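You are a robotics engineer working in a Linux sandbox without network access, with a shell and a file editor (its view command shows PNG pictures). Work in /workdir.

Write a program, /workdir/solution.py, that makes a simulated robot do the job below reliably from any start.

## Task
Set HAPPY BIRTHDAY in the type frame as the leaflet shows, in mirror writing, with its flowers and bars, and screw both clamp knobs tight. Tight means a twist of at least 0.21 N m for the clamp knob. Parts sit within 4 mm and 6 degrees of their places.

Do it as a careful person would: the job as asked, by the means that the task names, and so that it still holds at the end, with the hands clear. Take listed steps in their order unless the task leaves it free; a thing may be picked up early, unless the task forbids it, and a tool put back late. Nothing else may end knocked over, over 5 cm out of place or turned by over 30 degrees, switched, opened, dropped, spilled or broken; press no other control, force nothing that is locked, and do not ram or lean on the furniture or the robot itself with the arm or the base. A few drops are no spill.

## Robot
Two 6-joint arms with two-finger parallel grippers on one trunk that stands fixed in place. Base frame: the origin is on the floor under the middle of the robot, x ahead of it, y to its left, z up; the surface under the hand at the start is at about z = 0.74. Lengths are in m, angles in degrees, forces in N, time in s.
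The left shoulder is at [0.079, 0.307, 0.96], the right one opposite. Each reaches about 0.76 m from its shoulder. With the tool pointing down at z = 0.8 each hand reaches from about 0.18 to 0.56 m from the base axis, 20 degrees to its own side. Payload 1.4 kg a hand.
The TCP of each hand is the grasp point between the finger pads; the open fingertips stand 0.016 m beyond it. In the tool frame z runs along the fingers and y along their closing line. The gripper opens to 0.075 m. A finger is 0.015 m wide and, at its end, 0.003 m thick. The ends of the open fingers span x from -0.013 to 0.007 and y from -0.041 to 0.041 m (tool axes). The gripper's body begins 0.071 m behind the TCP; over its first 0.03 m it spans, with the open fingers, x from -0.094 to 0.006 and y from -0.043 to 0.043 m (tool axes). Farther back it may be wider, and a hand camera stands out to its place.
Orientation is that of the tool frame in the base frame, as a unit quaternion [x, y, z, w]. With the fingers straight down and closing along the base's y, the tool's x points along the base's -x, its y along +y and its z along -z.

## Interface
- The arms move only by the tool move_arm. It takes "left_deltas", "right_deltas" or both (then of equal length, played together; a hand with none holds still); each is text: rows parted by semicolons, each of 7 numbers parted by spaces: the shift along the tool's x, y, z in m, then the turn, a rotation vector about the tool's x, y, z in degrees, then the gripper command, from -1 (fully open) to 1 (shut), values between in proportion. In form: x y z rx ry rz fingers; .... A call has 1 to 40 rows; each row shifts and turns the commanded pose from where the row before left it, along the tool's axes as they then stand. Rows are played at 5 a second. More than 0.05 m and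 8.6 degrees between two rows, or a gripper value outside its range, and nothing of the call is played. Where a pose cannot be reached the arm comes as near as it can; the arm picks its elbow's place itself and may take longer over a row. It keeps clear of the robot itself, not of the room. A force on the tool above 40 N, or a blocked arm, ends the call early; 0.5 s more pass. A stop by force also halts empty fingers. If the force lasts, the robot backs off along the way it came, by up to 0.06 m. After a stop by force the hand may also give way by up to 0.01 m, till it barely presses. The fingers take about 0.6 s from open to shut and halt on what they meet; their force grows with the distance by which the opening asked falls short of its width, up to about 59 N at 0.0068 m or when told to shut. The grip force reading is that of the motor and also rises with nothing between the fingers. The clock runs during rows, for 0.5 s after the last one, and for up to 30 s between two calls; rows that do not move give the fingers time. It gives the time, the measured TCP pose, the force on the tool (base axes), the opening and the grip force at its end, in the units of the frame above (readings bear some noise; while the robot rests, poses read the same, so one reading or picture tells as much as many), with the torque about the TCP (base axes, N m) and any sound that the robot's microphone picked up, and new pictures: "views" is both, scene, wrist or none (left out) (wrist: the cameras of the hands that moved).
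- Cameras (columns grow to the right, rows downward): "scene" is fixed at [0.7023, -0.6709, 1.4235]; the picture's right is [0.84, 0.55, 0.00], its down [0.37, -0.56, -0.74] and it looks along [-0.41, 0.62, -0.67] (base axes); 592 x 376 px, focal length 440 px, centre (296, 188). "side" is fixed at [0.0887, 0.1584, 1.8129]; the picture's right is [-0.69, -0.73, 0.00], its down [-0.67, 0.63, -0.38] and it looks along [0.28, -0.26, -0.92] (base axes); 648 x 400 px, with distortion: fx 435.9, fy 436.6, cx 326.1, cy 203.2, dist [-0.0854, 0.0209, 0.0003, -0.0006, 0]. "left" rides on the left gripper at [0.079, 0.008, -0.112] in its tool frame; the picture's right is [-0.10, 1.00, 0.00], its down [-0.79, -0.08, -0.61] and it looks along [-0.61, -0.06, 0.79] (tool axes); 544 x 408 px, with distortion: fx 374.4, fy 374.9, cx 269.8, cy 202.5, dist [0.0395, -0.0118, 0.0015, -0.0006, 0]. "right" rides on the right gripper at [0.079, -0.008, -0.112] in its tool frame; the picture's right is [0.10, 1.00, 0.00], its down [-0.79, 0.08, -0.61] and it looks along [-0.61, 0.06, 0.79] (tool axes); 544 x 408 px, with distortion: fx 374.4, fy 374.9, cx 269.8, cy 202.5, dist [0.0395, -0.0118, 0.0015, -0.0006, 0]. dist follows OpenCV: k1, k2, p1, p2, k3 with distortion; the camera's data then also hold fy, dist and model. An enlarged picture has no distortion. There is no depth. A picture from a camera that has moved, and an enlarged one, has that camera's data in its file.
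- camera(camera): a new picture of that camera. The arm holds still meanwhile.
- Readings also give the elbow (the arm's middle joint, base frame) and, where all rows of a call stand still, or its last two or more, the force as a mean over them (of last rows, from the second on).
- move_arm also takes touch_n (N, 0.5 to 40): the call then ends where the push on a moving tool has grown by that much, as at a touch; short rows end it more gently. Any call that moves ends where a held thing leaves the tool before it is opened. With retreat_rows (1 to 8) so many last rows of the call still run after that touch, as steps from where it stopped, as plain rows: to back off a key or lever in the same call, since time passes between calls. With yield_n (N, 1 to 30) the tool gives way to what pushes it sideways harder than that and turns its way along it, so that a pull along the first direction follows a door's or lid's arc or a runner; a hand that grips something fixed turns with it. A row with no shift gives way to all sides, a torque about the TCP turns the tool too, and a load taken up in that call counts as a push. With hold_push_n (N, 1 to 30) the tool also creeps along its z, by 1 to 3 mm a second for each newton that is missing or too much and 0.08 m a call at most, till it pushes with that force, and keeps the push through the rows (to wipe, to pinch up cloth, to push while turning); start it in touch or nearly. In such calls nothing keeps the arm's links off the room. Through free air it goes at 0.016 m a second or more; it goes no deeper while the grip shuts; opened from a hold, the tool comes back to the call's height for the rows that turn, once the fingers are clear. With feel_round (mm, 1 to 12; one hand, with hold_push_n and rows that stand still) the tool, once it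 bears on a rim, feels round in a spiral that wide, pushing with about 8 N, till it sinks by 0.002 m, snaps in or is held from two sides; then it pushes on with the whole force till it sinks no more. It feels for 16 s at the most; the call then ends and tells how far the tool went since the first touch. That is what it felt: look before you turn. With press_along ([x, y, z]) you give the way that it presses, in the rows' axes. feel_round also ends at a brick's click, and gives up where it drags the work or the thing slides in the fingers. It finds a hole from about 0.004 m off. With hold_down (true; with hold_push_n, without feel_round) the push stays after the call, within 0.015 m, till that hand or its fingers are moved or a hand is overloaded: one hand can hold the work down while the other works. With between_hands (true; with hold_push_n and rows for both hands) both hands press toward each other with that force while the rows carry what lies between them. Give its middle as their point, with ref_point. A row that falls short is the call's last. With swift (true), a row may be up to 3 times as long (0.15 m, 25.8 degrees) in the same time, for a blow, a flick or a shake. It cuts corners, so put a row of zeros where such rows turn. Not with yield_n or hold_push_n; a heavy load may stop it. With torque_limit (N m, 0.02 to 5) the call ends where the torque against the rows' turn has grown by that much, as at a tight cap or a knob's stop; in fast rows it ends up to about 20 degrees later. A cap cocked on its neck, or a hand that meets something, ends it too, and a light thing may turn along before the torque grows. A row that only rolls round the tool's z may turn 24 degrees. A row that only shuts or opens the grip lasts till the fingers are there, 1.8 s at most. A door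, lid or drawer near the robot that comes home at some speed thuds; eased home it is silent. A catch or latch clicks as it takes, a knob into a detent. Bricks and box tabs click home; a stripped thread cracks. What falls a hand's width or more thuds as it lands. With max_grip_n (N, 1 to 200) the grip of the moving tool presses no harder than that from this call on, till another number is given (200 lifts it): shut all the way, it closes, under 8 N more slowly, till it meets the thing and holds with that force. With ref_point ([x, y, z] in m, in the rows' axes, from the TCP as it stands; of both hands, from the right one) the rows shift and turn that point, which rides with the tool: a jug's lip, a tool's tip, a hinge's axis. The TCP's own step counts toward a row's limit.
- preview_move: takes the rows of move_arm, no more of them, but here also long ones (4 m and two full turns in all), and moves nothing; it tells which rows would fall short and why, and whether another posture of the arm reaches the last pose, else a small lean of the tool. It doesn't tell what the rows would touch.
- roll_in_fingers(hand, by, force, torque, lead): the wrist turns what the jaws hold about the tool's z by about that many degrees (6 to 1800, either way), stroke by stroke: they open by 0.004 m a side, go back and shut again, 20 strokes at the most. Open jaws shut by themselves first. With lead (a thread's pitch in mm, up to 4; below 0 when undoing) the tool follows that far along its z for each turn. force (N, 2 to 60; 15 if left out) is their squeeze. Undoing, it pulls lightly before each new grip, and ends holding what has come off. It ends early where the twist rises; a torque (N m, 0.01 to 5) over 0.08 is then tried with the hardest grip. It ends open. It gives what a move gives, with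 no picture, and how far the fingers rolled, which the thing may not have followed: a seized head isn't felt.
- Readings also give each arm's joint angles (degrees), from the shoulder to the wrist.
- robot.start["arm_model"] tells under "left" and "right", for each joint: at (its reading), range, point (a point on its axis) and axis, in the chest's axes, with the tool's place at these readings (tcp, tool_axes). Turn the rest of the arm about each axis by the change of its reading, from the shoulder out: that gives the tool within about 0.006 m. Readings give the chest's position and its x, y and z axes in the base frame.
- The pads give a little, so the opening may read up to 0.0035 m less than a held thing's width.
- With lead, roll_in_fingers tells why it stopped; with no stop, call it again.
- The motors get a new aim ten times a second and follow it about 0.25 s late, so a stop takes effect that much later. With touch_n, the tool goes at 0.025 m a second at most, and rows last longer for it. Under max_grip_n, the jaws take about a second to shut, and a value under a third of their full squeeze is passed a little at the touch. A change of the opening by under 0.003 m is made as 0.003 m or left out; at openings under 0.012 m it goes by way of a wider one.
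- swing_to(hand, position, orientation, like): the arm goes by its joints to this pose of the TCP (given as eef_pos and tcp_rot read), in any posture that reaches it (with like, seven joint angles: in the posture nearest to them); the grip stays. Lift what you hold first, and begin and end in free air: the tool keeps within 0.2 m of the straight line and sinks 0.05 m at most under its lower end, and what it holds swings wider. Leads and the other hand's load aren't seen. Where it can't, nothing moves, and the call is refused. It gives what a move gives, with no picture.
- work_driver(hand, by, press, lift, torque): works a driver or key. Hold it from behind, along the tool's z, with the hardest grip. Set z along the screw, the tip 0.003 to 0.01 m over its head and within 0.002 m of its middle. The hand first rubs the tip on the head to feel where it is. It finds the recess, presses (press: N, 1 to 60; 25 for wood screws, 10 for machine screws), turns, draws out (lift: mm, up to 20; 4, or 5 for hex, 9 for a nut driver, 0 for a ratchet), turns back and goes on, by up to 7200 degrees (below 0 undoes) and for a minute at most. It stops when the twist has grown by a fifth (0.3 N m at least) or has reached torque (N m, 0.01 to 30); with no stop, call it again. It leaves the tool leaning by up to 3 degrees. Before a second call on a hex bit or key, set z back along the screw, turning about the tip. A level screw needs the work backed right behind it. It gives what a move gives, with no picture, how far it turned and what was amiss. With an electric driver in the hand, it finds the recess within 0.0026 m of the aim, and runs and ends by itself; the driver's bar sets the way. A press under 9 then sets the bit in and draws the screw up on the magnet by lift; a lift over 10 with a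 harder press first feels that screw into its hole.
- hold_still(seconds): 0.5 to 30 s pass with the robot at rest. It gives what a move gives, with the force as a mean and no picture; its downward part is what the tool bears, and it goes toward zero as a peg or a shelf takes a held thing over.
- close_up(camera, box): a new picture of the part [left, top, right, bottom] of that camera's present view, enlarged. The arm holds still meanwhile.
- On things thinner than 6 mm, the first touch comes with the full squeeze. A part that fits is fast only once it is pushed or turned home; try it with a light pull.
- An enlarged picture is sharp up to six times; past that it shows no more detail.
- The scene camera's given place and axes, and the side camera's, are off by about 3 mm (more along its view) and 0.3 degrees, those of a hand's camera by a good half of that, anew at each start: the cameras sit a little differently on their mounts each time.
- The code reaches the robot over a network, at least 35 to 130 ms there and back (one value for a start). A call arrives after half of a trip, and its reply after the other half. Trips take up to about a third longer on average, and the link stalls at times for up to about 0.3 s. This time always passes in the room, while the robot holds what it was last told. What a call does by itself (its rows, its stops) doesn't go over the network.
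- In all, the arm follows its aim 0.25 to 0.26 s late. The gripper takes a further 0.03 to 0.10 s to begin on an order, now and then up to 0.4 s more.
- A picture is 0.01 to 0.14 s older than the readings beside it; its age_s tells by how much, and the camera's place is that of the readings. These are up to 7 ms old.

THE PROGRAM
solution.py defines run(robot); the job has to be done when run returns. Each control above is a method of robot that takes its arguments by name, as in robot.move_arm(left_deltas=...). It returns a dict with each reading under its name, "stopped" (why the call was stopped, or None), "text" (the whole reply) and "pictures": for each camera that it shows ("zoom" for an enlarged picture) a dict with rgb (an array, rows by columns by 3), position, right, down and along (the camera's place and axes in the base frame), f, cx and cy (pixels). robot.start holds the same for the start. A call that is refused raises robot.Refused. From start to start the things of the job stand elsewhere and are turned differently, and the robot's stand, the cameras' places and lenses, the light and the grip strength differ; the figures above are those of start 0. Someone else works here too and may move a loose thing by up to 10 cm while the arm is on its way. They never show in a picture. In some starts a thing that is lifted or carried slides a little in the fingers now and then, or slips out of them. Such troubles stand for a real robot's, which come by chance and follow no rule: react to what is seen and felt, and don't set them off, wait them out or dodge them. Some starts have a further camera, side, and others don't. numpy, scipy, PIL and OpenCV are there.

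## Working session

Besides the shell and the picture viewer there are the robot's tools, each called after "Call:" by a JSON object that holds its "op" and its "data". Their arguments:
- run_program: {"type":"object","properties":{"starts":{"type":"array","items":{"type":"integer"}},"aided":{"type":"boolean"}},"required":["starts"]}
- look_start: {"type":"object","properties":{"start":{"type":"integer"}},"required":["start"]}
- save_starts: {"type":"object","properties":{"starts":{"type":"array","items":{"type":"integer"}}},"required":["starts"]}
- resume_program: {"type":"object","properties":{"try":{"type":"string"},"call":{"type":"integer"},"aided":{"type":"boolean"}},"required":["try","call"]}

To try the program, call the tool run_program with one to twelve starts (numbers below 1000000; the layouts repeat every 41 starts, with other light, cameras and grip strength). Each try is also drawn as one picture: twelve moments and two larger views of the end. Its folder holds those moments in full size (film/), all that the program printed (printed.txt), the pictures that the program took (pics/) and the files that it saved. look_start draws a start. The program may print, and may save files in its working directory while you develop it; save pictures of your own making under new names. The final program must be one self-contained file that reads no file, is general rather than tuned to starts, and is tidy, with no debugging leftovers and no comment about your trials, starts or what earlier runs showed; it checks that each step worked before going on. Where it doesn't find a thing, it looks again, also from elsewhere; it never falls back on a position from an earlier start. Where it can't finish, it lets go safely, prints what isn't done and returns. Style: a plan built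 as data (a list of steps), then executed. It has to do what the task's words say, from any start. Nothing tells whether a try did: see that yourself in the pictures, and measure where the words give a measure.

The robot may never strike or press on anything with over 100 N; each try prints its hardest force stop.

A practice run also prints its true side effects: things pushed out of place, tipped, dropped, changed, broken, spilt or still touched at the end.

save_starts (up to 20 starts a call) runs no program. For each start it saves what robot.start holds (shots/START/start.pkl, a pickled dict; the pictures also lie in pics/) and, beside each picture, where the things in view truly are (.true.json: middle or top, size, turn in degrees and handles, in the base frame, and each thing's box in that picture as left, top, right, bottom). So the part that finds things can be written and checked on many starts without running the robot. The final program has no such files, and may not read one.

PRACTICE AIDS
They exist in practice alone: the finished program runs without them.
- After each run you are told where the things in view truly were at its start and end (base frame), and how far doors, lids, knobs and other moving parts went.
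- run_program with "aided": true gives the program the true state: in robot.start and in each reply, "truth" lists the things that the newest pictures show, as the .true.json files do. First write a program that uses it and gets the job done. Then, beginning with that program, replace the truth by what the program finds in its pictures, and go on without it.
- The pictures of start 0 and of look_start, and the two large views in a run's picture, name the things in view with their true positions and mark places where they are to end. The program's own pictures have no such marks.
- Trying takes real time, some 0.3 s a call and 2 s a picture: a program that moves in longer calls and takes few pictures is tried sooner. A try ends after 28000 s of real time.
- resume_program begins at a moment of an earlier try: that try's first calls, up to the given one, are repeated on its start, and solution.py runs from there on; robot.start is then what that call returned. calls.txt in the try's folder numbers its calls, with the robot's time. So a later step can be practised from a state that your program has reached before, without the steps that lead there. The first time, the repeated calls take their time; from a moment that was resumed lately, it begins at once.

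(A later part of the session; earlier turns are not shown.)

```bash
cd /workdir; cat src/d_world.py
```

```text
# ---------------------------------------------------------------- what is where

MOUNT, ZERO, FLEX, LASH, LENS, LOCAL = range(6)
ARM_DOUBT = np.array([spread(3, 1), np.array([1.5, 1.5, 2, 2.5, 2.5, 3]) * DEG, np.array([0, .06, .06, .3, .3, .3]) * DEG,
                      np.full(6, 0.05 * DEG), spread(1.7, 0.2), np.full(6, 0.08 * DEG)])
PLAY = np.array([0.17, 0.05, 0.04, 0.09, 0.1, 0.07]) * DEG
LYING_FLAT = np.r_[20 * MM, 20 * MM, 0.15 * MM, 0.15 * DEG, 0.15 * DEG, 30 * DEG]
ROWS = ('*HAPPY*', 'BIRTHDAY')
STOCK = Counter(''.join(ROWS), bar=2, clamp=1, knob=2)
LEAST_SHARE = {'frame': 0.45, 'clamp': 0.55, 'bar': 0.65, 'knob': 0.5, **dict.fromkeys(WIDTH, 0.6)}
WEIGHT = {'bar': 0.3, 'knob': 0.5, 'clamp': 1.5}
GATE = 35


@dataclass(eq=False)
class Thing:
    kind: str
    T: np.ndarray
    merit: float = 0.0
    missed: int = 0
    placed: bool = False
    place: np.ndarray = None
    failures: tuple = ()

    @property
    def sure(self):
        return self.placed or (self.merit > LEAST_SHARE[self.kind] + 0.08 and not self.missed)

    @property
    def shape(self):
        return SHAPES[self.kind]

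    @property
    def middle(self):
        return apply(self.T, self.shape.middle)

    @property
    def solids(self):
        return self.shape.solids.at(self.T)


def likenesses(kind, T, near):
    """Of the poses in which a thing at T looks the same, the one most like near."""
    if kind == 'knob':
        return T @ turn(heading(inv(T) @ near) * Z)
    return T @ turn(np.pi * Z) if kind in TWO_WAYS and T[:3, 0] @ near[:3, 0] < 0 else T


def convincing(kind, fit, least_shown):
    return fit is not None and fit.share > LEAST_SHARE[kind] and fit.shown > least_shown and fit.count >= 15


class World:
    """A Kalman filter over the poses of the things and the errors of the arms and their cameras."""

    def __init__(self):
        self.cov, self.slots, self.errors = np.zeros((0, 0)), {}, {}
        self.things, self.frame, self.easel, self.grey, self.joints = [], None, Solids([]), {}, {}
        self.frame_guess, self.found_at, self.held = None, [], dict.fromkeys(SIDE)
        for hand in SIDE:
            self.errors[hand] = np.zeros((6, 6))
            self.errors[hand][LASH] = PLAY
            self.renew(hand, ARM_DOUBT.ravel())

    def renew(self, key, doubt):
        """Forget how sure the filter was about key."""
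        if key not in self.slots:
            self.slots[key] = len(self.cov) + np.arange(len(doubt))
            self.cov = np.pad(self.cov, (0, len(doubt)))
        i = self.slots[key]
        self.cov[i], self.cov[:, i] = 0, 0
        self.cov[i, i] = doubt ** 2

    def add(self, thing, doubt=LYING_FLAT):
        if thing not in self.things:
            self.things.append(thing)
        self.renew(thing, doubt)
        return thing

    def remove(self, thing):
        if thing not in self.things:
            return
        self.things.remove(thing)
        gone = self.slots.pop(thing)
        self.cov = np.delete(np.delete(self.cov, gone, 0), gone, 1)
        self.slots = {key: i - 6 * (i[0] > gone[0]) for key, i in self.slots.items()}

    def loosen(self, thing, mm, degrees):
        i = self.slots[thing][[0, 1, 5]]
        self.cov[i, i] += np.array([mm * MM, mm * MM, degrees * DEG]) ** 2

    def loose(self, kind):
        return [thing for thing in self.things if thing.kind == kind and thing.sure and not thing.placed]

    def lacking(self):
        return STOCK - Counter(thing.kind for thing in [*self.things, *self.held.values()] if thing and thing.sure)

    def in_frame(self, T):
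        return inv(self.frame.T) @ T

    def load(self, hand):
        return WEIGHT.get(self.held[hand].kind, 0.1) if self.held[hand] else 0.0

    def solids(self, without=(), near=None, within=0.0):
        return Solids.join([self.easel] + [thing.solids for thing in self.things if thing not in without and (
            near is None or np.linalg.norm(thing.T[:2, 3] - near[:2]) < within + thing.shape.radius)])

    @property
    def cruise(self):
        """The height at which the hand and its load pass over everything on the table."""
        return max([TABLE + STUD_TOP] + [apply(thing.T, thing.shape.corners)[:, 2].max() for thing in self.things]) + 14 * MM

    def floor(self, p):
        inside = self.frame is not None and (abs(apply(inv(self.frame.T), p)[:2]) < INSIDE).all()
        return TABLE + BED * inside

    # The arms as they truly stand.

    def note_joints(self, hand, q, lash):
        if hand in self.joints:
            moved = abs(q - self.joints[hand][0])
            keep = np.exp(-moved.max() / (15 * DEG)) * np.where(moved > 0.15 * DEG, 0.85, 0.99)
            i = self.slots[hand].reshape(6, 6)[LOCAL]
            self.errors[hand][LOCAL] *= keep
            self.cov[i] *= keep[:, None]
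            self.cov[:, i] *= keep
            self.cov[i, i] += ARM_DOUBT[LOCAL] ** 2 * (1 - keep ** 2)
        self.joints[hand] = q, lash

    def mount(self, hand):
        return nudge(shift(shoulder(hand)), self.errors[hand][MOUNT]) @ shift(-shoulder(hand))

    def bends(self, hand, q, lash):
        e = self.errors[hand]
        return e[ZERO] + e[FLEX] * weight_torques(hand, q, self.load(hand)) - e[LASH] * lash + e[LOCAL]

    def angles(self, hand):
        q, lash = self.joints[hand]
        return q + self.bends(hand, q, lash)

    def tool(self, hand):
        return self.mount(hand) @ fk(hand, self.angles(hand))

    def angles_for(self, hand, T):
        return ik(hand, inv(self.mount(hand)) @ T)

    def strain(self, hand, T):
        q = self.angles_for(hand, T)
        read = q - self.errors[hand][ZERO]
        gap = stand_gap(fk(hand, read))
        cost = strain(read) + (np.maximum(0, 0.025 - gap) / 0.007) ** 2
        return np.where((q[..., 2] > BEND + 12 * DEG) & (gap > 0.004), cost, np.inf)

    def lens(self, hand):
        return nudge(HAND_CAMERA[hand], self.errors[hand][LENS])

    def aim(self, view):
        """Give the view its camera's pose; return how that pose depends on the filter's state."""
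        hand = view.hand
        tool, (q, lash) = self.tool(hand), self.joints[hand]
        view.T = tool @ self.lens(hand)
        J = carry(view.eye - tool[:3, 3]) @ jacobian(hand, self.angles(hand))
        return np.hstack([carry(view.eye - shoulder(hand)), J, J * weight_torques(hand, q, self.load(hand)), -J * lash,
                          np.kron(np.eye(2), tool[:3, :3]), J])

    # Learning from pictures.

    def relation(self, view, thing):
        """State indices, their effect on the pose in which the view sees the thing, and that pose's covariance."""
        J = self.aim(view)
        J = np.hstack([np.eye(6), -carry(thing.T[:3, 3] - view.eye) @ J])
        i = np.r_[self.slots[thing], self.slots[view.hand]]
        return i, J, J @ self.cov[np.ix_(i, i)] @ J.T

    def absorb(self, view, thing, fit):
        """Take a fit in, unless it disagrees with what is known."""
        i, J, S = self.relation(view, thing)
        sight, rough = thing.middle - view.eye, {'knob': 3, 'clamp': 2}.get(thing.kind, 1)
        noise = np.diag(spread(0.15 * rough, 0.15 * rough * MM / thing.shape.radius / DEG) ** 2)
        noise[:3, :3] += np.outer(sight, sight) * (0.15 * rough * MM / thing.shape.radius) ** 2
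        r = offset(thing.T, likenesses(thing.kind, fit.T, thing.T))
        r = r + np.linalg.solve(fit.info + np.diag(spread(100, 60) ** -2), fit.pull)
        gain = np.linalg.solve(np.eye(6) + fit.info @ (S + noise), fit.info)
        if r @ gain @ r > GATE:
            return False
        cross = self.cov[:, i] @ J.T
        step = cross @ gain @ r
        self.cov -= cross @ ((gain + gain.T) / 2) @ cross.T
        for key, slot in self.slots.items():
            if isinstance(key, Thing):
                key.T = nudge(key.T, step[slot])
            else:
                self.errors[key] += step[slot].reshape(self.errors[key].shape)
        self.aim(view)
        thing.missed = 0
        if thing.kind not in WIDTH or unit(view.eye - thing.middle)[2] > LEGIBLE:
            thing.merit = max(thing.merit, fit.share * fit.shown * min(1, 0.4 + 0.6 * view.detail(thing.middle)))
        return True

    def prepare(self, view):
        """Place the view's camera and balance its colours on the bare table."""
        self.aim(view)
        pixels = grid(*[np.linspace(4, n - 5, 40) for n in view.size])
        points = view.on_plane(pixels, TABLE)
        bare = ((points[:, :2] > (0.28, -0.5)) & (points[:, :2] < (0.7, 0.5))).all(1) & (view.sample(view.free, pixels) > 0)
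        bare[bare] = ~self.solids().hide(points[bare], view.eye, 5 * MM)
        if bare.sum() > 60 or view.hand not in self.grey:
            self.grey[view.hand] = np.median(view.sample(view.rgb, pixels[bare] if bare.any() else pixels), 0) + 1.0
        view.balance(self.grey[view.hand])

    def around(self, T, kind, without):
        return self.solids(without, T[:3, 3], SHAPES[kind].radius + 0.06)

    def track(self, view, thing, most_play):
        """Fit a known thing near where it is expected; return whether it was there."""
        if view.detail(thing.middle) < 0.4 or view.shows(apply(thing.T, thing.shape.edges[:, :3])).sum() < 30:
            return False
        S = self.relation(view, thing)[2]
        play = 2.5 * np.sqrt(S.diagonal()[:3].max() + S[5, 5] * thing.shape.radius ** 2)
        if play > most_play:
            return False
        fit = fit_edges(view, thing.shape, thing.T, 2 * S + np.diag(spread(0.4, 0.3 * MM / thing.shape.radius / DEG) ** 2), play,
                        self.around(thing.T, thing.kind, [thing]))
        least_shown = (0.25 if play < 5 * MM else 0.5) * (0.4 if thing.shape.radius > 0.05 else 1)
        return convincing(thing.kind, fit, least_shown) and self.absorb(view, thing, fit)

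    def fit_freely(self, view, thing):
        """The pose in which the view shows a thing if it need not lie flat; None if it is not there."""
        tilt = min(10 * DEG, 4 * MM / thing.shape.radius)
        doubt = self.relation(view, thing)[2] + np.diag(np.r_[2 * MM, 2 * MM, 4 * MM, tilt, tilt, tilt / 2] ** 2)
        fit = fit_edges(view, thing.shape, thing.T, doubt, 8 * MM, self.around(thing.T, thing.kind, [thing]))
        return fit.T if convincing(thing.kind, fit, 0.3) else None

    def fit_guess(self, view, kind, T, aimed, rivals):
        """Fit a guess that was made for the table's height, with the camera thought to be at aimed."""
        top = SHAPES[kind].corners[:, 2].max()
        T = view.T @ inv(aimed) @ T
        pixel = view.pixels(apply(T, top * Z)[None])
        floor = self.floor(view.on_plane(pixel, TABLE + BED + top)[0])
        T = flat(*view.on_plane(pixel, floor + top)[0, :2], heading(T), floor)
        play = 4 * MM if kind in WIDTH else 9 * MM
        probe = self.add(Thing(kind, T), np.r_[play / 2, play / 2, LYING_FLAT[2:5], 4 * DEG])
        S = self.relation(view, probe)[2]
        self.remove(probe)
        return fit_edges(view, SHAPES[kind], T, S + np.diag(spread(0.5, 0.5) ** 2), play, self.around(T, kind, rivals))

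    def take_guess(self, view, options, aimed, seen, only_known):
        """Fit the best of these (score, kind, pose) guesses at one spot, and match it with a known thing or add it."""
        spot = (view.T @ inv(aimed) @ options[0][2])[:3, 3]
        rivals = [t for t in self.things if t is not self.frame and np.linalg.norm(t.T[:2, 3] - spot[:2]) < 0.018]
        if any(t in seen for t in rivals):
            return
        fits = [(score, kind, self.fit_guess(view, kind, T, aimed, rivals)) for score, kind, T in options[:3]
                if score > max(0.66, options[0][0] - 0.1)]
        fits = [(score + fit.share, kind, fit) for score, kind, fit in fits if convincing(kind, fit, 0.85 if kind in WIDTH else 0.7)]
        if not fits:
            return
        _, kind, fit = max(fits, key=lambda entry: entry[0])
        spot = fit.T[:3, 3]
        known = [t for t in self.things if t.kind == kind and t not in seen and np.linalg.norm(t.T[:3, 3] - spot) < 0.08]
        thing = next((t for t in sorted(known, key=lambda t: np.linalg.norm(t.T[:3, 3] - spot)) if self.absorb(view, t, fit)), None)
        if thing is None:
            if only_known or (kind in WIDTH and unit(view.eye - spot)[2] < LEGIBLE + 0.05):
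                return
            if any(t.placed or (t.kind != kind and t.merit > fit.share and not t.missed) for t in rivals):
                return
            thing = self.add(Thing(kind, flat(*spot[:2], heading(fit.T), self.floor(spot))))
            if not self.absorb(view, thing, fit):
                return self.remove(thing)
            for rival in rivals:
                self.remove(rival)
        seen.add(thing)

    def find_bars(self, view, kind, seen):
        size, aimed = BAR if kind == 'bar' else CLAMP, view.T

        def wanted(points):
            return ~self.easel.hide(points, view.eye, 0.01) & (self.frame.solids.gap(points - 0.01 * Z) > 0.002)

        for T in find_rectangles(view, 0.7 * size[2], [size[:2]], np.arange(0, 180, 3) * DEG, kind == 'bar', wanted):
            top = apply(T, grid(np.linspace(-0.07, 0.07, 15), [-0.003, 0.003], [0.7 * size[2]]))
            shown = top[view.shows(top) & ~self.easel.hide(top, view.eye, 0.01)]
            if len(shown) < 20 or Solids.join(t.solids for t in self.things if t in seen or t.placed).gap(top).min() < 0:
                continue
            _, red, yellow = tints(view.sample(view.colour, view.pixels(shown)))
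            if np.mean(red > 0.2 if kind == 'bar' else (red < 0.2) & (yellow < 0.25)) > 0.8:
                self.take_guess(view, [(0.7, kind, T)], aimed, seen, False)

    def find_frame(self, view):
        """Seek the frame. Its parallel edges also fit a rail's width off, so it is taken only once it wins clearly."""
        def fits(guesses):
            found = [fit_edges(view, SHAPES['frame'], T, np.diag(spread(6, 2) ** 2), 7 * MM, Solids([])) for T in guesses]
            return sorted((fit for fit in found if fit is not None and fit.shown > 0.45), key=lambda fit: -fit.share)

        outlines, turns = [2 * INSIDE, 2 * (INSIDE + RAIL)], np.arange(-15, 16, 2.5) * DEG
        found = fits(find_rectangles(view, RAIL_TOP, outlines, turns, False, lambda p: abs(p[:, 1]) < 0.4)[:3])
        found = found and fits(found[0].T @ shift(d * RAIL) for d in grid([-1, 0, 1], [-1, 0, 1], [0]))
        if found and found[0].share > 0.6:
            best = found[0]
            self.frame_guess = flat(*best.T[:2, 3], heading(best.T))
            rivals = [fit.share for fit in found if np.linalg.norm(offset(fit.T, best.T)[:2]) > RAIL / 2]
            if best.shown > 0.5 and best.share > 0.14 + max(rivals + [0.62]):
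                self.frame = self.add(Thing('frame', self.frame_guess, placed=True))
                if not self.absorb(view, self.frame, best):
                    self.frame = self.remove(self.frame)

    def observe(self, view):
        """Learn from a prepared view; return the things that it showed."""
        seen = set()

        def track_all(most_play):
            for thing in sorted(self.things, key=lambda t: (t is not self.frame, -view.detail(t.middle))):
                if thing not in seen and self.track(view, thing, most_play):
                    seen.add(thing)

        def wanted(point):
            known = Solids.join(t.solids for t in self.things if t in seen or t.placed)
            return not self.easel.hide(point[None], view.eye, 0.015)[0] and known.gap(point[None] - 0.008 * Z)[0] > 0.002

        track_all(10 * MM)
        for only_known in (True, False, False)[len(seen) > 1:]:
            aimed = view.T
            for options in find_small_things(view, wanted):
                self.take_guess(view, options, aimed, seen, only_known)
            track_all(25 * MM)
            if not only_known and np.linalg.norm(offset(aimed, view.T)[3:]) < DEG:
                break
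        if self.frame is None:
            self.find_frame(view)
        else:
            self.weed(view, seen)
        return seen

    def weed(self, view, seen):
        """Note the things that are not where they were, seek the long ones anew, and forget what is not there."""
        for thing in [t for t in self.things if t not in seen and not t.placed]:
            top = apply(thing.T, thing.shape.corners[thing.shape.corners[:, 2] > 0.01] * [1.1, 1.1, 1])
            clear = view.shows(top) & ~self.around(thing.T, thing.kind, [thing]).hide(top, view.eye, 0)
            thing.missed += bool(seen) and clear.mean() > 0.8 and view.detail(thing.middle) > 0.9
        for kind in ('bar', 'clamp'):
            if kind in self.lacking():
                self.find_bars(view, kind, seen)
        for thing in [t for t in self.things if t.missed > 1 or (not t.sure and STOCK[t.kind] and not self.lacking()[t.kind])]:
            self.remove(thing)

    def strays(self, view):
        """Points on the table where the view shows wood or brass that no known thing accounts for."""
        above = view.from_above(TABLE, 5 * MM, 0.3)
        if above is None:
            return np.zeros((0, 3))
        points, colour, seen = above
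        _, red, yellow = tints(colour)
        points = points[cv2.erode((seen & (red + yellow > 0.4) & (yellow > 0.15)).astype(np.uint8), np.ones((2, 2))) > 0]
        known = Solids.join(thing.solids for thing in self.things if thing.sure)
        return points[~known.hide(points, view.eye, 7 * MM) & ~self.easel.hide(points, view.eye, 0.02)]
```

```bash
cd /workdir; cat src/e_arm.py
```

```text
# ---------------------------------------------------------------- moving an arm

FULL_OPENING = 0.075
# A joint that moves one way stays behind its aim by  way * (a + b |torque|) + c own weight's torque + d + e load's torque.
FRICTION = np.array([[.27, 0, 0, 0, 0], [.4, .1, -.03, 0, -.7], [.45, .06, 0, 0, -.7]] + [[.58, .13, 0, 0, -5]] * 3) * DEG
FRICTION_DOUBT = np.array([[.1, 0, 0, .03, 0], [.2, .04, .06, .1, .4], [.2, .05, .06, .1, .4]] + [[.2, .1, .15, .08, 3]] * 3) * DEG
SCATTER = np.array([0.12, 0.25, 0.28, 0.14, 0.14, 0.14]) * DEG
JOINT_SETS = np.array(list(itertools.product((False, True), repeat=6)))


class Trouble(Exception):
    """A step did not go as it should."""


def eased(n):
    """n rising shares of a way, slow at both ends."""
    pace = np.minimum(1, np.minimum(np.arange(n) + 1, n - np.arange(n) - 0.4) / 2.5)
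    return np.cumsum(pace) / pace.sum()


class Arm:
    """One arm. Poses given to it are true poses; it makes up for the joints' errors, play and friction."""

    def __init__(self, robot, world, hand):
        self.robot, self.world, self.hand = robot, world, hand
        self.friction = FRICTION.copy()
        self.friction_cov = np.array([np.diag(d ** 2) for d in FRICTION_DOUBT])
        self.opening, self.view = FULL_OPENING, None
        self.grasp = self.first_grasp = self.held_width = self.dropped = None
        self.grasp_share, self.command_known = 0.0, False
        self.q, self.lash = None, np.zeros(6)
        self.read(robot.start)
        self.command = fk(hand, self.q)

    @property
    def tool(self):
        return self.world.tool(self.hand)

    @property
    def held(self):
        return self.world.held[self.hand]

    def read(self, reply):
        q = np.array(reply[self.hand + '_joint angles'])[[0, 1, 3, 4, 5, 6]] * DEG
        J = jacobian(self.hand, q)[:3]
        miss = reply[self.hand + '_eef_pos'] - fk(self.hand, q)[:3, 3]
        q = q + J.T @ np.linalg.solve(J @ J.T + 0.02 * np.eye(3), miss)
        if self.q is not None:
            self.lash = np.clip(self.lash + (q - self.q) / PLAY, -1, 1)
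        self.q, self.width, self.reply = q, reply[self.hand + '_grip_width'], reply
        self.world.note_joints(self.hand, q, self.lash)

    def drag_terms(self, q, way):
        own, whole = [weight_torques(self.hand, q, load) for load in (0, self.world.load(self.hand))]
        return np.c_[way, way * abs(whole), own, np.ones(6), whole - own]

    def learn_friction(self, way):
        behind, all_terms = ik(self.hand, self.command) - self.q, self.drag_terms(self.q, way)
        if abs(way * (behind - (all_terms * self.friction).sum(1))).max() > 2 * DEG:
            self.command_known = False
        for j, terms in enumerate(all_terms if self.command_known else ()):
            self.friction_cov[j, 3, 3] += (0.15 * SCATTER[j]) ** 2
            miss, gain = behind[j] - terms @ self.friction[j], self.friction_cov[j] @ terms
            if way[j]:
                doubt = terms @ gain + SCATTER[j] ** 2 + miss ** 2 / 4
                self.friction[j] += gain * miss / doubt
                self.friction_cov[j] -= np.outer(gain, gain) / doubt

    def send(self, poses, rest=0, **options):
        """Play commanded poses as rows, then rest rows; a row that falls short is the last."""
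        rows, fingers, before = [], 1 - 2 * self.opening / FULL_OPENING, self.command
        for T in poses:
            step = inv(before) @ T
            spin = rotvec(step[:3, :3])
            n = int(max(np.linalg.norm(step[:3, 3]) / 0.048, np.linalg.norm(spin) / (8.4 * DEG))) + 1
            rows += [[*(step[:3, 3] @ rot(spin * k / n) / n), *(spin / n / DEG), fingers] for k in range(n)]
            before = T
        rows += [[0, 0, 0, 0, 0, 0, fingers]] * rest
        self.command = before
        for k in range(0, len(rows), 40):
            text = ';'.join(' '.join(f'{v:.7f}' for v in row) for row in rows[k:k + 40])
            self.read(self.robot.move_arm(**{self.hand + '_deltas': text}, **options))
            if self.reply['stopped'] or 'out of reach' in self.reply['text']:
                self.command, self.command_known = fk(self.hand, self.q), False
                break
        reason = self.reply['stopped']
        if self.held and (self.width < self.held_width / 2 or 'left the tool' in (reason or '')):
            self.dropped, self.world.held[self.hand] = self.held.kind, None
            raise Trouble(f'the {self.dropped} slipped from the fingers')
        if reason:
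            raise Trouble(f'the {self.hand} arm was {reason}')

    def swing(self, q):
        """Go by the joints to these readings; afterwards the commanded pose is known exactly."""
        T = fk(self.hand, q)
        self.robot.swing_to(hand=self.hand, position=T[:3, 3].tolist(), orientation=Rotation.from_matrix(T[:3, :3]).as_quat().tolist(),
                            like=(np.insert(q, 2, 0) / DEG).tolist())
        self.command, self.command_known = T, True
        self.send([], rest=2)

    def follow(self, path, rest=2, touching=False, **options):
        """Lead the true joint angles through path, aiming ahead of each joint by its friction."""
        before, q, way, ways, aims = self.world.angles(self.hand), self.q, np.zeros(6), [], []
        start, roam = self.q, abs(np.array(path) - before).max(0)
        for angles in path:
            way = np.where((abs(angles - before) > 0.004 * DEG) & (roam > 0.06 * DEG), np.sign(angles - before), way)
            lash = np.where(way == 0, self.lash, way)
            q = angles - self.world.bends(self.hand, q + angles - before, lash)
            if not aims:
                aims.append(start + (self.drag_terms(start, 0.8 * way) * self.friction).sum(1))
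            aims.append(q + (self.drag_terms(q, way) * self.friction).sum(1))
            ways.append(way)
            before = angles
        lowest = np.maximum(LOW + DEG, [-9, -9, BEND + 8 * DEG, -9, -9, -9])
        self.send([fk(self.hand, np.clip(aim, lowest, HIGH - DEG)) for aim in aims], rest, **options)
        last = np.vstack([start, *path])[-4:]
        sure = (way * (self.q - start) > 0.3 * DEG) & (np.array(ways[-3:]) == way).all(0)
        self.lash = np.where(abs(last[-1] - last[0]) > 0.5 * DEG, way, self.lash) if len(path) > 3 else self.lash
        self.world.joints[self.hand] = self.q, self.lash
        if not touching:
            self.learn_friction(way * sure)

    def glide(self, *goals, pace=10 * MM, **options):
        """Move the tool along straight lines through these poses."""
        T, path = self.tool, []
        for goal in goals:
            d = offset(T, goal)
            n = int(max(np.linalg.norm(d[:3]) / pace, np.linalg.norm(d[3:]) / (0.35 * DEG * pace / MM))) + 2
            path += [self.world.angles_for(self.hand, nudge(T, d * share)) for share in eased(n)]
            T = goal
        self.follow(path, **options)

    def settle(self, goal, tolerance, point=np.zeros(3), tries=4, **options):
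        """Trim the pose until the tool's point is within tolerance (a nudge) of where goal has it.

        Each joint that is moved brings its own scatter, so only the most useful ones are; one that sticks is urged harder.
        """
        urge = np.zeros(6)
        for attempt in range(tries + 1):
            T, angles = self.tool, self.world.angles(self.hand)
            miss = offset(T @ shift(point), goal @ shift(point)) / tolerance
            J = carry(T[:3, :3] @ point) @ jacobian(self.hand, angles) / tolerance[:, None]
            choices = []
            for used in JOINT_SETS:
                A = J * used
                step = np.linalg.solve(A.T @ A + np.eye(6) / (8 * DEG) ** 2, A.T @ miss)
                choices.append((((miss - A @ step) ** 2).sum() + 0.5 * ((A * SCATTER) ** 2).sum(), step))
            step = min(choices, key=lambda choice: choice[0])[1]
            if abs(miss).max() < 1 or attempt == tries or not step.any():
                return abs(miss).max()
            urge *= urge * step > 0
            self.follow([angles + (step + urge) * share for share in ((0.6, 1) if abs(step).max() > DEG else (1,))], rest=1, **options)
            stuck = (self.world.angles(self.hand) - angles) * step < 0.3 * step ** 2
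            urge = stuck * np.clip(urge + 0.7 * step, -0.8 * DEG, 0.8 * DEG)

    def bulk(self):
        """Points on the hand and on what it holds, in the tool's frame."""
        points = hand_points(self.opening, self.width)
        return np.vstack([points, apply(self.grasp, self.held.shape.corners)]) if self.held else points

    def route(self, q0, q1):
        """Joint angles from q0 to q1 that pass just over the things on the table; None if something is in the way."""
        mount, zero, points = self.world.mount(self.hand), self.world.errors[self.hand][ZERO], self.bulk()

        def gap(q):
            return min(self.world.easel.gap(apply(mount @ fk(self.hand, q), points)).min(), stand_gap(fk(self.hand, q - zero)))

        poses = mount @ fk(self.hand, np.linspace(q0, q1, 9))
        length = max(max(np.linalg.norm(d[:3]) / 0.045, np.linalg.norm(d[3:]) / (8 * DEG)) for d in map(offset, poses, poses[1:]))
        low, high = [apply(T, points)[:, 2].min() for T in (poses[0], poses[-1])]
        margin = min(0.014, gap(q0) - 0.004, gap(q1) - 0.004)
        path = []
        for share in eased(int(8 * length) + 4):
            q = q0 + (q1 - q0) * share
            T = mount @ fk(self.hand, q)
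            lift = low + (high - low) * share - apply(T, points)[:, 2].min()
            lifted = shift(lift * Z) @ T
            if lift > 0 or np.isfinite(self.world.strain(self.hand, lifted)):
                q = self.world.angles_for(self.hand, lifted)
            if gap(q) < margin:
                return None
            path.append(q)
        return path

    def rise(self):
        """Lift the hand till it is above everything on the table."""
        goal = self.above(self.tool)
        if (goal - self.tool)[2, 3] > 6 * MM:
            self.glide(goal, rest=1)
        self.resync()

    def resync(self):
        """In free air, make the commanded pose known again."""
        if not self.command_known and stand_gap(self.command) > 0.02:
            with suppress(self.robot.Refused):
                self.swing(self.q)

    def travel(self, goal):
        """Go through free air to a pose above the things, if need be drawing the hand in on the way."""
        self.rise()
        hand, base = self.hand, shoulder(self.hand) * [1, 1, 0]
        q0, q1 = self.world.angles(hand), self.world.angles_for(hand, goal)
        azimuth = -SIDE[hand] * np.clip((q0[0] + q1[0]) / 2, -40 * DEG, 50 * DEG)
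        middles = [np.r_[ik(hand, downward(base + rot(azimuth * Z) @ p, azimuth))[:5], (q0[5] + q1[5]) / 2] for p in ([.36, 0, .86], [.32, 0, 1])]
        drawn = [[self.world.angles_for(hand, shift(d * unit((base - T[:3, 3]) * [1, 1, 0])) @ T) for T in (self.tool, goal)] for d in (0.08, 0.16)]
        detours = [[]] + [[q] for q in [*middles, *drawn[0], *drawn[1]]] + [[a, q, b] for (a, b), q in itertools.product(drawn, middles)]
        for vias in detours:
            poses = [self.world.mount(hand) @ fk(hand, q) for q in vias]
            if all(np.isfinite(self.world.strain(hand, T)) and self.world.easel.gap(apply(T, self.bulk())).min() > 0.012 for T in poses):
                legs = [self.route(a, b) for a, b in zip([q0, *vias], [*vias, q1])]
                if None not in legs:
                    self.follow(sum(legs, []))
                    if np.linalg.norm(offset(self.tool, goal)[:3]) < 0.03:
                        return self.resync()
                    break
        raise Trouble(f'no free way for the {hand} arm')

    def home(self):
        s = SIDE[self.hand]
        return downward([0.21, 0.45 * s, 0.98], 45 * DEG * s)

    @property
    def parked(self):
        return np.linalg.norm(offset(self.tool, self.home())[:3]) < 0.04

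    def park(self):
        if not self.parked:
            self.travel(self.home())

    def above(self, T):
        """T, raised till the hand and its load are over everything on the table."""
        return raised(T, max(0, self.world.cruise - apply(T, self.bulk())[:, 2].min()))

    def blind_view(self):
        """What the camera could see past the shut fingers, for planning a look."""
        view = View(self.robot.start['pictures'][self.hand], self.hand)
        view.T = HAND_CAMERA[self.hand]
        view.cover(np.vstack([FINGER, FINGER * [1, -1, 1]]))
        view.cover(prism(rectangle(0.096, 0.14, (-0.042, 0)), -0.09, -0.056))
        return view

    def take(self, thing, grasp):
        self.world.held[self.hand], self.grasp, self.first_grasp, self.grasp_share, self.held_width = thing, grasp, grasp, 0.0, self.width

    def fingers(self, opening, **options):
        self.opening = float(np.clip(opening, 0, FULL_OPENING))
        if opening:
            self.world.held[self.hand] = None
        self.send([], rest=1, **options)
```

```bash
cd /workdir; cat src/f_plan.py
```

```text
# ---------------------------------------------------------------- choosing a grip and a way in

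TIP = np.array([0.001, 0, FINGERTIP])
FINGER_BODY = Solids.around(FINGER[:8], FINGER[4:])
RELAY_COST, SWITCH_COST, TURN_COST = 7, 1, 25


@dataclass
class Grip:
    """The tool's pose in a thing's own axes, and the thing's width between the fingers.

    A rough grip may turn the thing, and only serves to take it to a better place on the table.
    """
    T: np.ndarray
    width: float
    cost: float
    rough: bool = False


@dataclass
class Seat:
    """Where a thing goes, in the frame's axes: poses in free air, poses in touch, and how it lies when let go.

    The fingers open by release each, and then shove it that far toward the far rail.
    """
    clear: list
    touch: list
    home: np.ndarray
    release: float
    axis: np.ndarray = None
    shove: float = 0.0
    stud: bool = False


@dataclass
class Move:
    cost: float
    thing: Thing
    T: np.ndarray
    hand: str
    grip: Grip
    seat: Seat
    opening: float = None


def gripping_faces(kind):
    """For each way to close on an upright thing: the turn, the width, places along it (mm) and the fingertips' height."""
    if kind == 'knob':
        return [(yaw * DEG, 2 * KNOB_RADIUS, [0], KNOB_HEAD + 2 * MM) for yaw in range(0, 180, 15)]
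    if kind == 'clamp':
        return [(0, HANDLE[1], [0], CLAMP[2] + 6 * MM), (np.pi / 2, HANDLE[0], [0], CLAMP[2] + 5 * MM)]
    if kind == 'bar':
        return [(0, BAR[1], [0, -20, 20, -40, 40], 7 * MM)]
    return [(0, DEPTH, [0, -2, -4], WOOD - 9.5 * MM), (np.pi / 2, WIDTH[kind], [0], WOOD - 11 * MM)]


def exact_grips(kind):
    slide = 20 if kind == 'bar' else 3
    return [Grip(downward([x * MM, 0, z], yaw + back, lean * DEG) @ shift(-TIP), width, ((lean - 12) / 25) ** 2 + (x / slide) ** 2 / 2)
            for yaw, width, places, z in gripping_faces(kind) for x, back, lean in itertools.product(places, (0, np.pi), range(-10, 45, 10))]


def rough_grips(kind):
    faces = [(yaw, width, places, z, 0) for yaw, width, places, z in gripping_faces(kind)]
    if kind in WIDTH:
        faces = [(yaw, width, [0, 6 - (WIDTH[kind] + DEPTH - width) / 2 / MM], z, 0) for yaw, width, _, z, _ in faces]
        faces += [(s * np.arctan2(WIDTH[kind], DEPTH), np.hypot(WIDTH[kind], DEPTH), [0], WOOD - 9 * MM, 2) for s in (-1, 1)]
        faces += [(0, DEPTH, [0], WOOD - 4.5 * MM, 3)]
    options = []
    for yaw, width, places, z, cost in faces:
        skews = [0] if kind == 'knob' else [0, -8, 8] if cost else [0, -10, 10, -20, 20]
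        for x, back, skewed, tilt, lean in itertools.product(places, (0, 180), skews, (0, -12, 12), [*range(-35, 45, 7), 46, 50, 53]):
            T = flat(0, 0, yaw + back * DEG, z) @ flat(x * MM, 0, skewed * DEG, 0) @ turn(tilt * DEG * X) @ downward(np.zeros(3), 0, lean * DEG)
            options.append(Grip(T @ shift(-TIP), width + 0.2 * MM * (abs(skewed) + abs(tilt)),
                                cost + (skewed / 12) ** 2 + (tilt / 9) ** 2 + (lean / 40) ** 2 + abs(x) / (30 if kind == 'bar' else 4), True))
    return options


def any_grips(thing):
    """Grips for a thing that lies anyhow, in groups that differ only in how deep the fingers reach."""
    kind, R, middle = thing.kind, thing.T[:3, :3], thing.shape.middle
    if kind == 'knob':
        level = np.arctan2(R[2, 1], R[2, 0]) + np.pi / 2
        faces = [(rot((level + a * DEG) * Z)[:, 0], 2 * KNOB_RADIUS, (KNOB_HEAD + KNOB_TOP) / 2 * Z) for a in range(0, 180, 45)]
    elif kind == 'clamp':
        faces = [(axis, HANDLE @ axis, (CLAMP[2] + HANDLE[2] / 2) * Z) for axis in (X, Y)]
        faces += [(axis, CLAMP @ axis, [x, 0, CLAMP[2] / 2]) for axis in (Y, Z) for x in (-0.025, 0.025)]
    elif kind == 'bar':
        faces = [(axis, BAR @ axis, middle + x * X) for axis in (Y, Z) for x in (0, -0.035, 0.035)]
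    else:
        faces = [(X, WIDTH[kind], middle), (Y, DEPTH, middle), (Z, RELIEF, middle)]
    groups = []
    for (axis, width, centre), sign, lean in itertools.product(faces, (1, -1), (-36, -28, -15, 0, 15, 30, 40, 46, 52)):
        if abs(R[2] @ axis) < 0.72:
            down = unit(axis * (R[2] @ axis) - R[2])
            T = pose(np.c_[np.cross(sign * axis, down), sign * axis, down], centre) @ turn(-lean * DEG * Y)
            groups.append([Grip(T @ shift(depth * MM * Z - TIP), width, cost + (lean / 50) ** 2, True)
                           for depth, cost in ((4, 0), (1, 1), (-2.5, 4), (-6, 9))])
    return groups


def awkwardness(points):
    """How far these points lie outside the part of the table where the hands work well."""
    far = np.min([np.linalg.norm((points - shoulder(hand))[..., :2], axis=-1) for hand in SIDE], 0)
    return np.maximum(0, far - 0.55) + np.maximum(0, 0.28 - points[..., 0])


GRIPS = {kind: exact_grips(kind) for kind in STOCK}


def block_seat(x, y, gap, height, shove):
    """A block goes in tipped back, so that the far finger clears the bar, and slides up to its right neighbour."""
    home = flat(x - 1.5 * MM, y, -np.pi / 2, BED)
    tipped = turn(-20 * DEG * Y, home[:3, 3] - DEPTH / 2 * X) @ home
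    clear, touch = [(0, gap, 24 * MM), (0, gap, height)], [(0, -3 * MM, height), (0, -2.5 * MM, -MM)]
    return Seat(*[[shift(p) @ tipped for p in points] for points in (clear, touch)], shift(1.5 * MM * X) @ home, 7 * MM, X, shove)


def bar_seat(x, gap, shove):
    """A bar goes in right end first, slides up to the side rail and is levelled."""
    home = flat(x - gap, 0, np.pi / 2, BED)
    corner = home[:3, 3] - [BAR[1] / 2, INSIDE[1] - 1 * MM, 0]
    clear, touch = [(0, 5, 24, 5), (0, 5, 3, 5)], [(0, -4, 2, 5), (0, -3.5, -1, 0)]
    return Seat(*[[shift(np.array(p[:3]) * MM) @ turn(p[3] * DEG * X, corner) @ turn(-15 * DEG * Y, corner) @ home for p in points]
                  for points in (clear, touch)], shift(gap * bool(shove) * X) @ home, 3.5 * MM, X, shove)


def clamp_seat(x):
    """The clamp bar is slid up level to the type, above the studs' posts, then goes down like a spacing bar."""
    home = flat(x, 0, np.pi / 2, BED)
    corner = home[:3, 3] - [0, INSIDE[1] - 1 * MM, 0]
    back = (STUDS[0, 0] + 2.3 * MM - x + CLAMP[1] / 2) / 2 / MM
    clear = [(back, 5, 30, 0), (back, 5, 17, 0)]
    touch = [(3.5, 5, 16, 0), (2, 5, -0.5, 4.8), (1.5, -5, 0, 4.8), (1.5, -4.5, -2, 0)]
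    return Seat(*[[shift(np.array(p[:3]) * MM) @ turn(p[3] * DEG * X, corner) @ home for p in points] for points in (clear, touch)],
                home, 3 * MM)


def knob_seat(stud, yaw=0.0):
    """A knob is brought over its stud and pressed lightly onto it."""
    top = flat(*stud, yaw, STUD_TOP)
    return Seat([shift(z * MM * Z) @ top for z in (10, 3)], [shift(-8 * MM * Z) @ top], shift(-3 * MM * Z) @ top, 6 * MM, stud=True)


def table_seat(home, held=None):
    """A place on the table; the thing may be let go tilted, as held, to drop back on its face."""
    held = home if held is None else held
    return Seat([shift(10 * MM * Z) @ held], [shift(-1.5 * MM * Z) @ held], home, 6 * MM)


class Planner:
    def __init__(self, world):
        self.world = world

    def crowding(self, tools, openings, thing):
        """A cost for the hand's nearness to anything but this thing at these poses."""
        world, gap = self.world, 1.0
        centre = tools[-1][:3, 3]
        room = world.solids([thing], centre, 0.2)
        corners = np.vstack([apply(t.T, t.shape.corners) for t in world.things if t is not thing])
        corners = corners[np.linalg.norm(corners - centre, axis=1) < 0.08]
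        for T, opening in itertools.product(tools, openings):
            points = apply(T, hand_points(opening))
            body = points[:len(HAND_POINTS)]
            local = apply(inv(T), corners)
            local[:, 1] = abs(local[:, 1]) - opening / 2
            gap = min(gap, room.gap(points).min(), points[:, 2].min() - TABLE, body[:, 2].min() - TABLE - 0.008,
                      room.gap(body).min() - 0.005, FINGER_BODY.gap(local).min(initial=1))
        return np.inf if gap < -2 * MM else (max(0, 3.5 * MM - gap) / (1.5 * MM)) ** 2

    def taking(self, T, grip, thing):
        """The cost of the hand's way down to a thing at T, and how wide it opens for that."""
        tools = [raised(T @ grip.T, z) for z in (0.02, 0.01, 0)]
        options, shut = [], self.crowding(tools[2:], [grip.width], thing)
        for spare, cost in ((0.018, 0), (0.011, 2), (0.007, 6)):
            if not options or min(options)[0] > cost:
                options.append((max(shut, self.crowding(tools, [grip.width + spare], thing)) + cost, grip.width + spare))
        return min(options)

    def putting(self, seat, grip, thing):
        frame = self.world.frame.T
        last = seat.touch[-1]
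        rest = pose(last[:3, :3], last[:3, 3] + (seat.home[:3, 3] - last[:3, 3]) * [0, 1, 0] + MM * Z)
        return max(self.crowding([frame @ T @ grip.T for T in seat.clear], [grip.width], thing),
                   self.crowding([frame @ rest @ grip.T], [grip.width, grip.width + 2 * seat.release], thing))

    def reach(self, hand, poses, options):
        """Strain of the arm for each of the thing's poses (first axes) and grips (last axis), there and above."""
        tools = poses[..., None, :, :] @ np.array([grip.T for grip in options])
        return np.maximum(self.world.strain(hand, tools), self.world.strain(hand, raised(tools, 0.03)))

    def stroke(self, hand, stud, tool):
        """The longest clockwise turn, from one heading to another, of a knob on this stud with the tool so placed on it."""
        yaws = np.arange(360, -360, -4) * DEG
        poses = self.world.frame.T @ np.array([flat(*stud, yaw, POST_TOP + 8 * MM) for yaw in yaws])
        costs = self.reach(hand, poses, [Grip(tool, 0, 0)])[:, 0]
        run = max((list(run) for free, run in itertools.groupby(range(len(yaws)), lambda k: costs[k] < 4) if free), key=len, default=[0])
        return yaws[run[0]], yaws[run[-1]]

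    def final_grips(self, hand, thing, seat):
        """The cost of each grip for bringing the thing into its seat with this hand."""
        options, frame = GRIPS[thing.kind], self.world.frame.T
        if seat.stud:
            leans = {round(grip.T[2, 0], 3): grip.T for grip in options}
            sweeps = {lean: -np.diff(self.stroke(hand, seat.home[:2, 3], T))[0] for lean, T in leans.items()}
            return np.array([20 / sweep + 4 * abs(grip.T[2, 0]) if (sweep := sweeps[round(grip.T[2, 0], 3)]) > 1 else np.inf for grip in options])
        costs = 2 * self.reach(hand, frame @ np.array(seat.clear + seat.touch), options).max(0)
        for k, grip in enumerate(options):
            if seat.axis is not None and abs((seat.home @ grip.T)[:3, 1] @ seat.axis) < 0.9:
                costs[k] = np.inf
            if np.isfinite(costs[k]):
                costs[k] += grip.cost + self.putting(seat, grip, thing)
        return costs

    def seat_cost(self, kind, seat):
        return min(self.final_grips(hand, Thing(kind, None), seat).min() for hand in SIDE)

    def free_spots(self, thing):
        """Poses on the table, among the other things, with room around them."""
        world = self.world
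        area = ConvexHull([t.T[:2, 3] for t in world.things] + world.found_at).equations
        spots = grid(np.arange(0.2, 0.7, 0.025), np.arange(-0.5, 0.55, 0.025), [TABLE])
        spots = spots[(spots[:, :2] @ area[:, :2].T + area[:, 2]).max(1) < -0.005]
        room = world.solids([thing])
        gaps = room.gap(spots + 4 * MM * Z)
        poses = np.array([flat(x, y, yaw) for (x, y, _), yaw in
                          itertools.product(spots[gaps >= min(0.036, np.percentile(gaps, 90))], np.arange(0, 360, 30) * DEG)])
        if thing.shape.radius > 0.05:
            gaps = np.array([room.gap(apply(T, np.linspace([-0.085, 0, 0.004], [0.085, 0, 0.004], 9))).min() for T in poses])
            poses = poses[gaps >= min(0.024, np.percentile(gaps, 98))]
        return poses

    def relays(self, thing, T, hand, options, spots, onward):
        """Moves of a thing at T to one of these spots, from each of which it costs onward to go on."""
        costs = self.reach(hand, T, options) + [grip.cost for grip in options]
        moves = []
        for k in np.flatnonzero(np.isfinite(costs)):
            totals = costs[k] + onward + self.reach(hand, spots, [options[k]])[:, 0] + 4 * np.linalg.norm(spots[:, :3, 3] - T[:3, 3], axis=1)
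            moves += [Move(RELAY_COST + totals[i], thing, T, hand, options[k], table_seat(self.world.in_frame(spots[i])))
                      for i in np.argsort(totals)[:12:4] if np.isfinite(totals[i])]
        return moves

    def plan(self, things, seat, busy):
        """The best next move for one of these things: into the seat, or to a place on the table that suits it better."""
        kind = things[0].kind
        final = {hand: self.final_grips(hand, things[0], seat) + SWITCH_COST * (hand != busy) for hand in SIDE}
        options, moves = GRIPS[kind], []
        starts = [(thing, thing.T @ turn(yaw * Z)) for thing in things for yaw in (0, np.pi)[:1 + (kind in TWO_WAYS)]]
        for (thing, T), hand in itertools.product(starts, SIDE):
            costs = self.reach(hand, T, options) + final[hand]
            moves += [Move(cost, thing, T, hand, grip, seat) for cost, grip in zip(costs, options) if np.isfinite(cost)]
        best, least = self.cheapest(moves, seat), min(costs.min() for costs in final.values())
        if best is None or best.cost > RELAY_COST + least:
            spots = self.free_spots(things[0])
            onward = np.min([(self.reach(hand, spots, options) + final[hand]).min(1) for hand in SIDE], 0)
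            moves = [move for (thing, T), hand in itertools.product(starts, SIDE) for move in self.relays(thing, T, hand, options, spots, onward)]
            best = self.cheapest(moves, seat, best)
            if best is None or best.cost > 3 * RELAY_COST + least:
                best = self.cheapest([move for thing in things for move in self.rough_relays(thing, spots, onward + RELAY_COST)], seat, best)
        return best

    def rough_relays(self, thing, spots, onward):
        options, moves = rough_grips(thing.kind), []
        for hand in SIDE:
            costs = self.reach(hand, thing.T, options) + [grip.cost for grip in options]
            few = np.argsort(costs)[:150]
            costs = [costs[k] + self.taking(thing.T, options[k], thing)[0] if np.isfinite(costs[k]) else np.inf for k in few]
            moves += self.relays(thing, thing.T, hand, [options[few[k]] for k in np.argsort(costs)[:8]], spots, onward)
        return moves

    def set_downs(self, thing, hand, grip, spots, here):
        """Seats on the table for a thing in this grip, with their costs: the nearer to upright it comes to lie, the cheaper."""
        seats, kind = [], thing.kind
        remoteness = 4 * np.linalg.norm(spots[:, :3, 3] - here, axis=1) + 100 * awkwardness(spots[:, :3, 3] - 0.02 * X)
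        for rank, R in attitudes(kind):
            tilts = [a * R @ grip.T[:3, 1] for a in (0, -12, 12, -22, 22)] + [a * X for a in (-38, 38) if kind == 'bar' and not rank]
            for tilt in tilts:
                held = lying(kind, rot(tilt * DEG) @ R)
                tool = held @ grip.T
                if tool[2, 2] < -0.55 and apply(tool, HAND_POINTS)[:, 2].min() > 0.01:
                    costs = self.reach(hand, spots @ held, [grip])[:, 0] + remoteness + TURN_COST * rank + tilt @ tilt / 11 ** 2
                    seats += [(costs[i], table_seat(self.world.in_frame(spots[i]) @ lying(kind, R), self.world.in_frame(spots[i]) @ held))
                              for i in np.argsort(costs)[:20:4] if np.isfinite(costs[i])]
        return seats

    def righting(self, thing):
        """The best move to bring a fallen thing to the table, upright or nearer to it."""
        moves, spots = [], self.free_spots(thing)
        for group, hand in itertools.product(any_grips(thing), SIDE):
            costs = self.reach(hand, thing.T, group) + [grip.cost for grip in group]
            totals = [cost + self.taking(thing.T, grip, thing)[0] if np.isfinite(cost) else cost for cost, grip in zip(costs, group)]
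            k = np.argmin(totals)
            if np.isfinite(totals[k]):
                moves += [Move(costs[k] + cost, thing, thing.T, hand, group[k], seat)
                          for cost, seat in self.set_downs(thing, hand, group[k], spots, thing.middle)]
        return self.cheapest(moves, None)

    def cheapest(self, moves, seat, best=None):
        """The best of these moves once the room for the hand is reckoned in."""
        for move in sorted(moves, key=lambda move: move.cost):
            if best is not None and move.cost > best.cost:
                break
            extra, move.opening = self.taking(move.T, move.grip, move.thing)
            R = (move.T @ move.grip.T)[:3, :3]
            extra += sum(5 * np.exp(-(rotvec(R.T @ failed) ** 2).sum() / (20 * DEG) ** 2) for failed in move.thing.failures[1:])
            move.cost += extra + (self.putting(move.seat, move.grip, move.thing) if move.seat is not seat and np.isfinite(extra) else 0)
            if move.cost < (best.cost if best else np.inf):
                best = move
        return best

    def takeable(self, thing):
        """The least cost of gripping a thing where it lies."""
        options = GRIPS[thing.kind]
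        moves = [Move(cost, thing, thing.T, hand, grip, None) for hand in SIDE
                 for cost, grip in zip(self.reach(hand, thing.T, options), options) if np.isfinite(cost)]
        return getattr(self.cheapest(moves, None), 'cost', np.inf)

    def stroking(self, turns, costs, start, end, touched):
        """The cost, hand and turn (one of these) with which the shut fingers best go from one point to another."""
        options = []
        for hand in SIDE:
            strains = np.max([self.world.strain(hand, shift(p) @ turns) for p in (start, end, start + 0.025 * Z)], 0)
            options += [(cost, hand, T) for cost, T in zip(strains + costs, turns) if np.isfinite(cost)]
        best = (np.inf, None, None)
        for cost, hand, T in sorted(options, key=lambda option: option[0])[:300]:
            if cost < best[0]:
                cost += self.crowding([shift(p) @ T for p in (start + 0.015 * Z, start)], [0], None)
                cost += self.crowding([shift(end) @ T], [0], touched) if touched else 0
                best = min(best, (cost, hand, T), key=lambda option: option[0])
        return best

    def pushing(self, start, end):
        way = unit(end - start)
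        turns = np.array([turn(-tilt * np.cross(Z, way)) @ downward(np.zeros(3), np.arctan2(way[1], way[0]) + yaw, lean) @ shift(-TIP)
                          for tilt, yaw, lean in grid([10, 20, 30, 40], [-90, 0, 90, 180], range(-10, 45, 10)) * DEG])
        return self.stroking(turns, 3 * (1 + turns[:, 2, 2]), start, end, None)

    def dragging(self, thing):
        """How best to draw a thing to a handier place with a fingertip on its top: from where to where, the hand and its turn."""
        room, top = self.world.solids([thing]), thing.shape.corners[:, 2].max()
        rim = apply(thing.T, thing.shape.edges[thing.shape.edges[:, 2] < MM, :3]) + 3 * MM * Z
        least = min(4 * MM, room.gap(rim).min() - MM)
        ways = [length * rot(yaw * Z)[:, 0] for length, yaw in grid([0.015, 0.03, 0.045, 0.06], np.arange(0, 360, 15) * DEG)]
        ways = [way for way in ways if all(room.gap(rim + share * way).min() > least for share in (0.25, 0.5, 0.75, 1))]
        tips = np.vstack([FINGER[:4], FINGER[:4] * [1, -1, 1]])
        turns = [downward(np.zeros(3), yaw, lean) @ turn(roll * Z) for yaw, lean, roll in
                 grid(range(0, 360, 15), range(0, 70, 6), range(-120, 121, 30)) * DEG]
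        turns = np.array([shift(-np.average(p := apply(T, tips), 0, np.exp(-(p[:, 2] - p[:, 2].min()) / (0.3 * MM)))) @ T for T in turns])
        for way in sorted(ways, key=lambda way: awkwardness(thing.middle + way) + 0.3 * max(0, 0.02 - room.gap(rim + way).min()))[:12:3]:
            start = apply(thing.T, top * Z) - 3 * MM * unit(way)
            cost, hand, T = self.stroking(turns, 2 * (1 + turns[:, 2, 2]), start + 4 * MM * Z, start + way, thing)
            if np.isfinite(cost):
                return start, start + way, hand, T
        raise Trouble(f'the {thing.kind} is out of reach')
```

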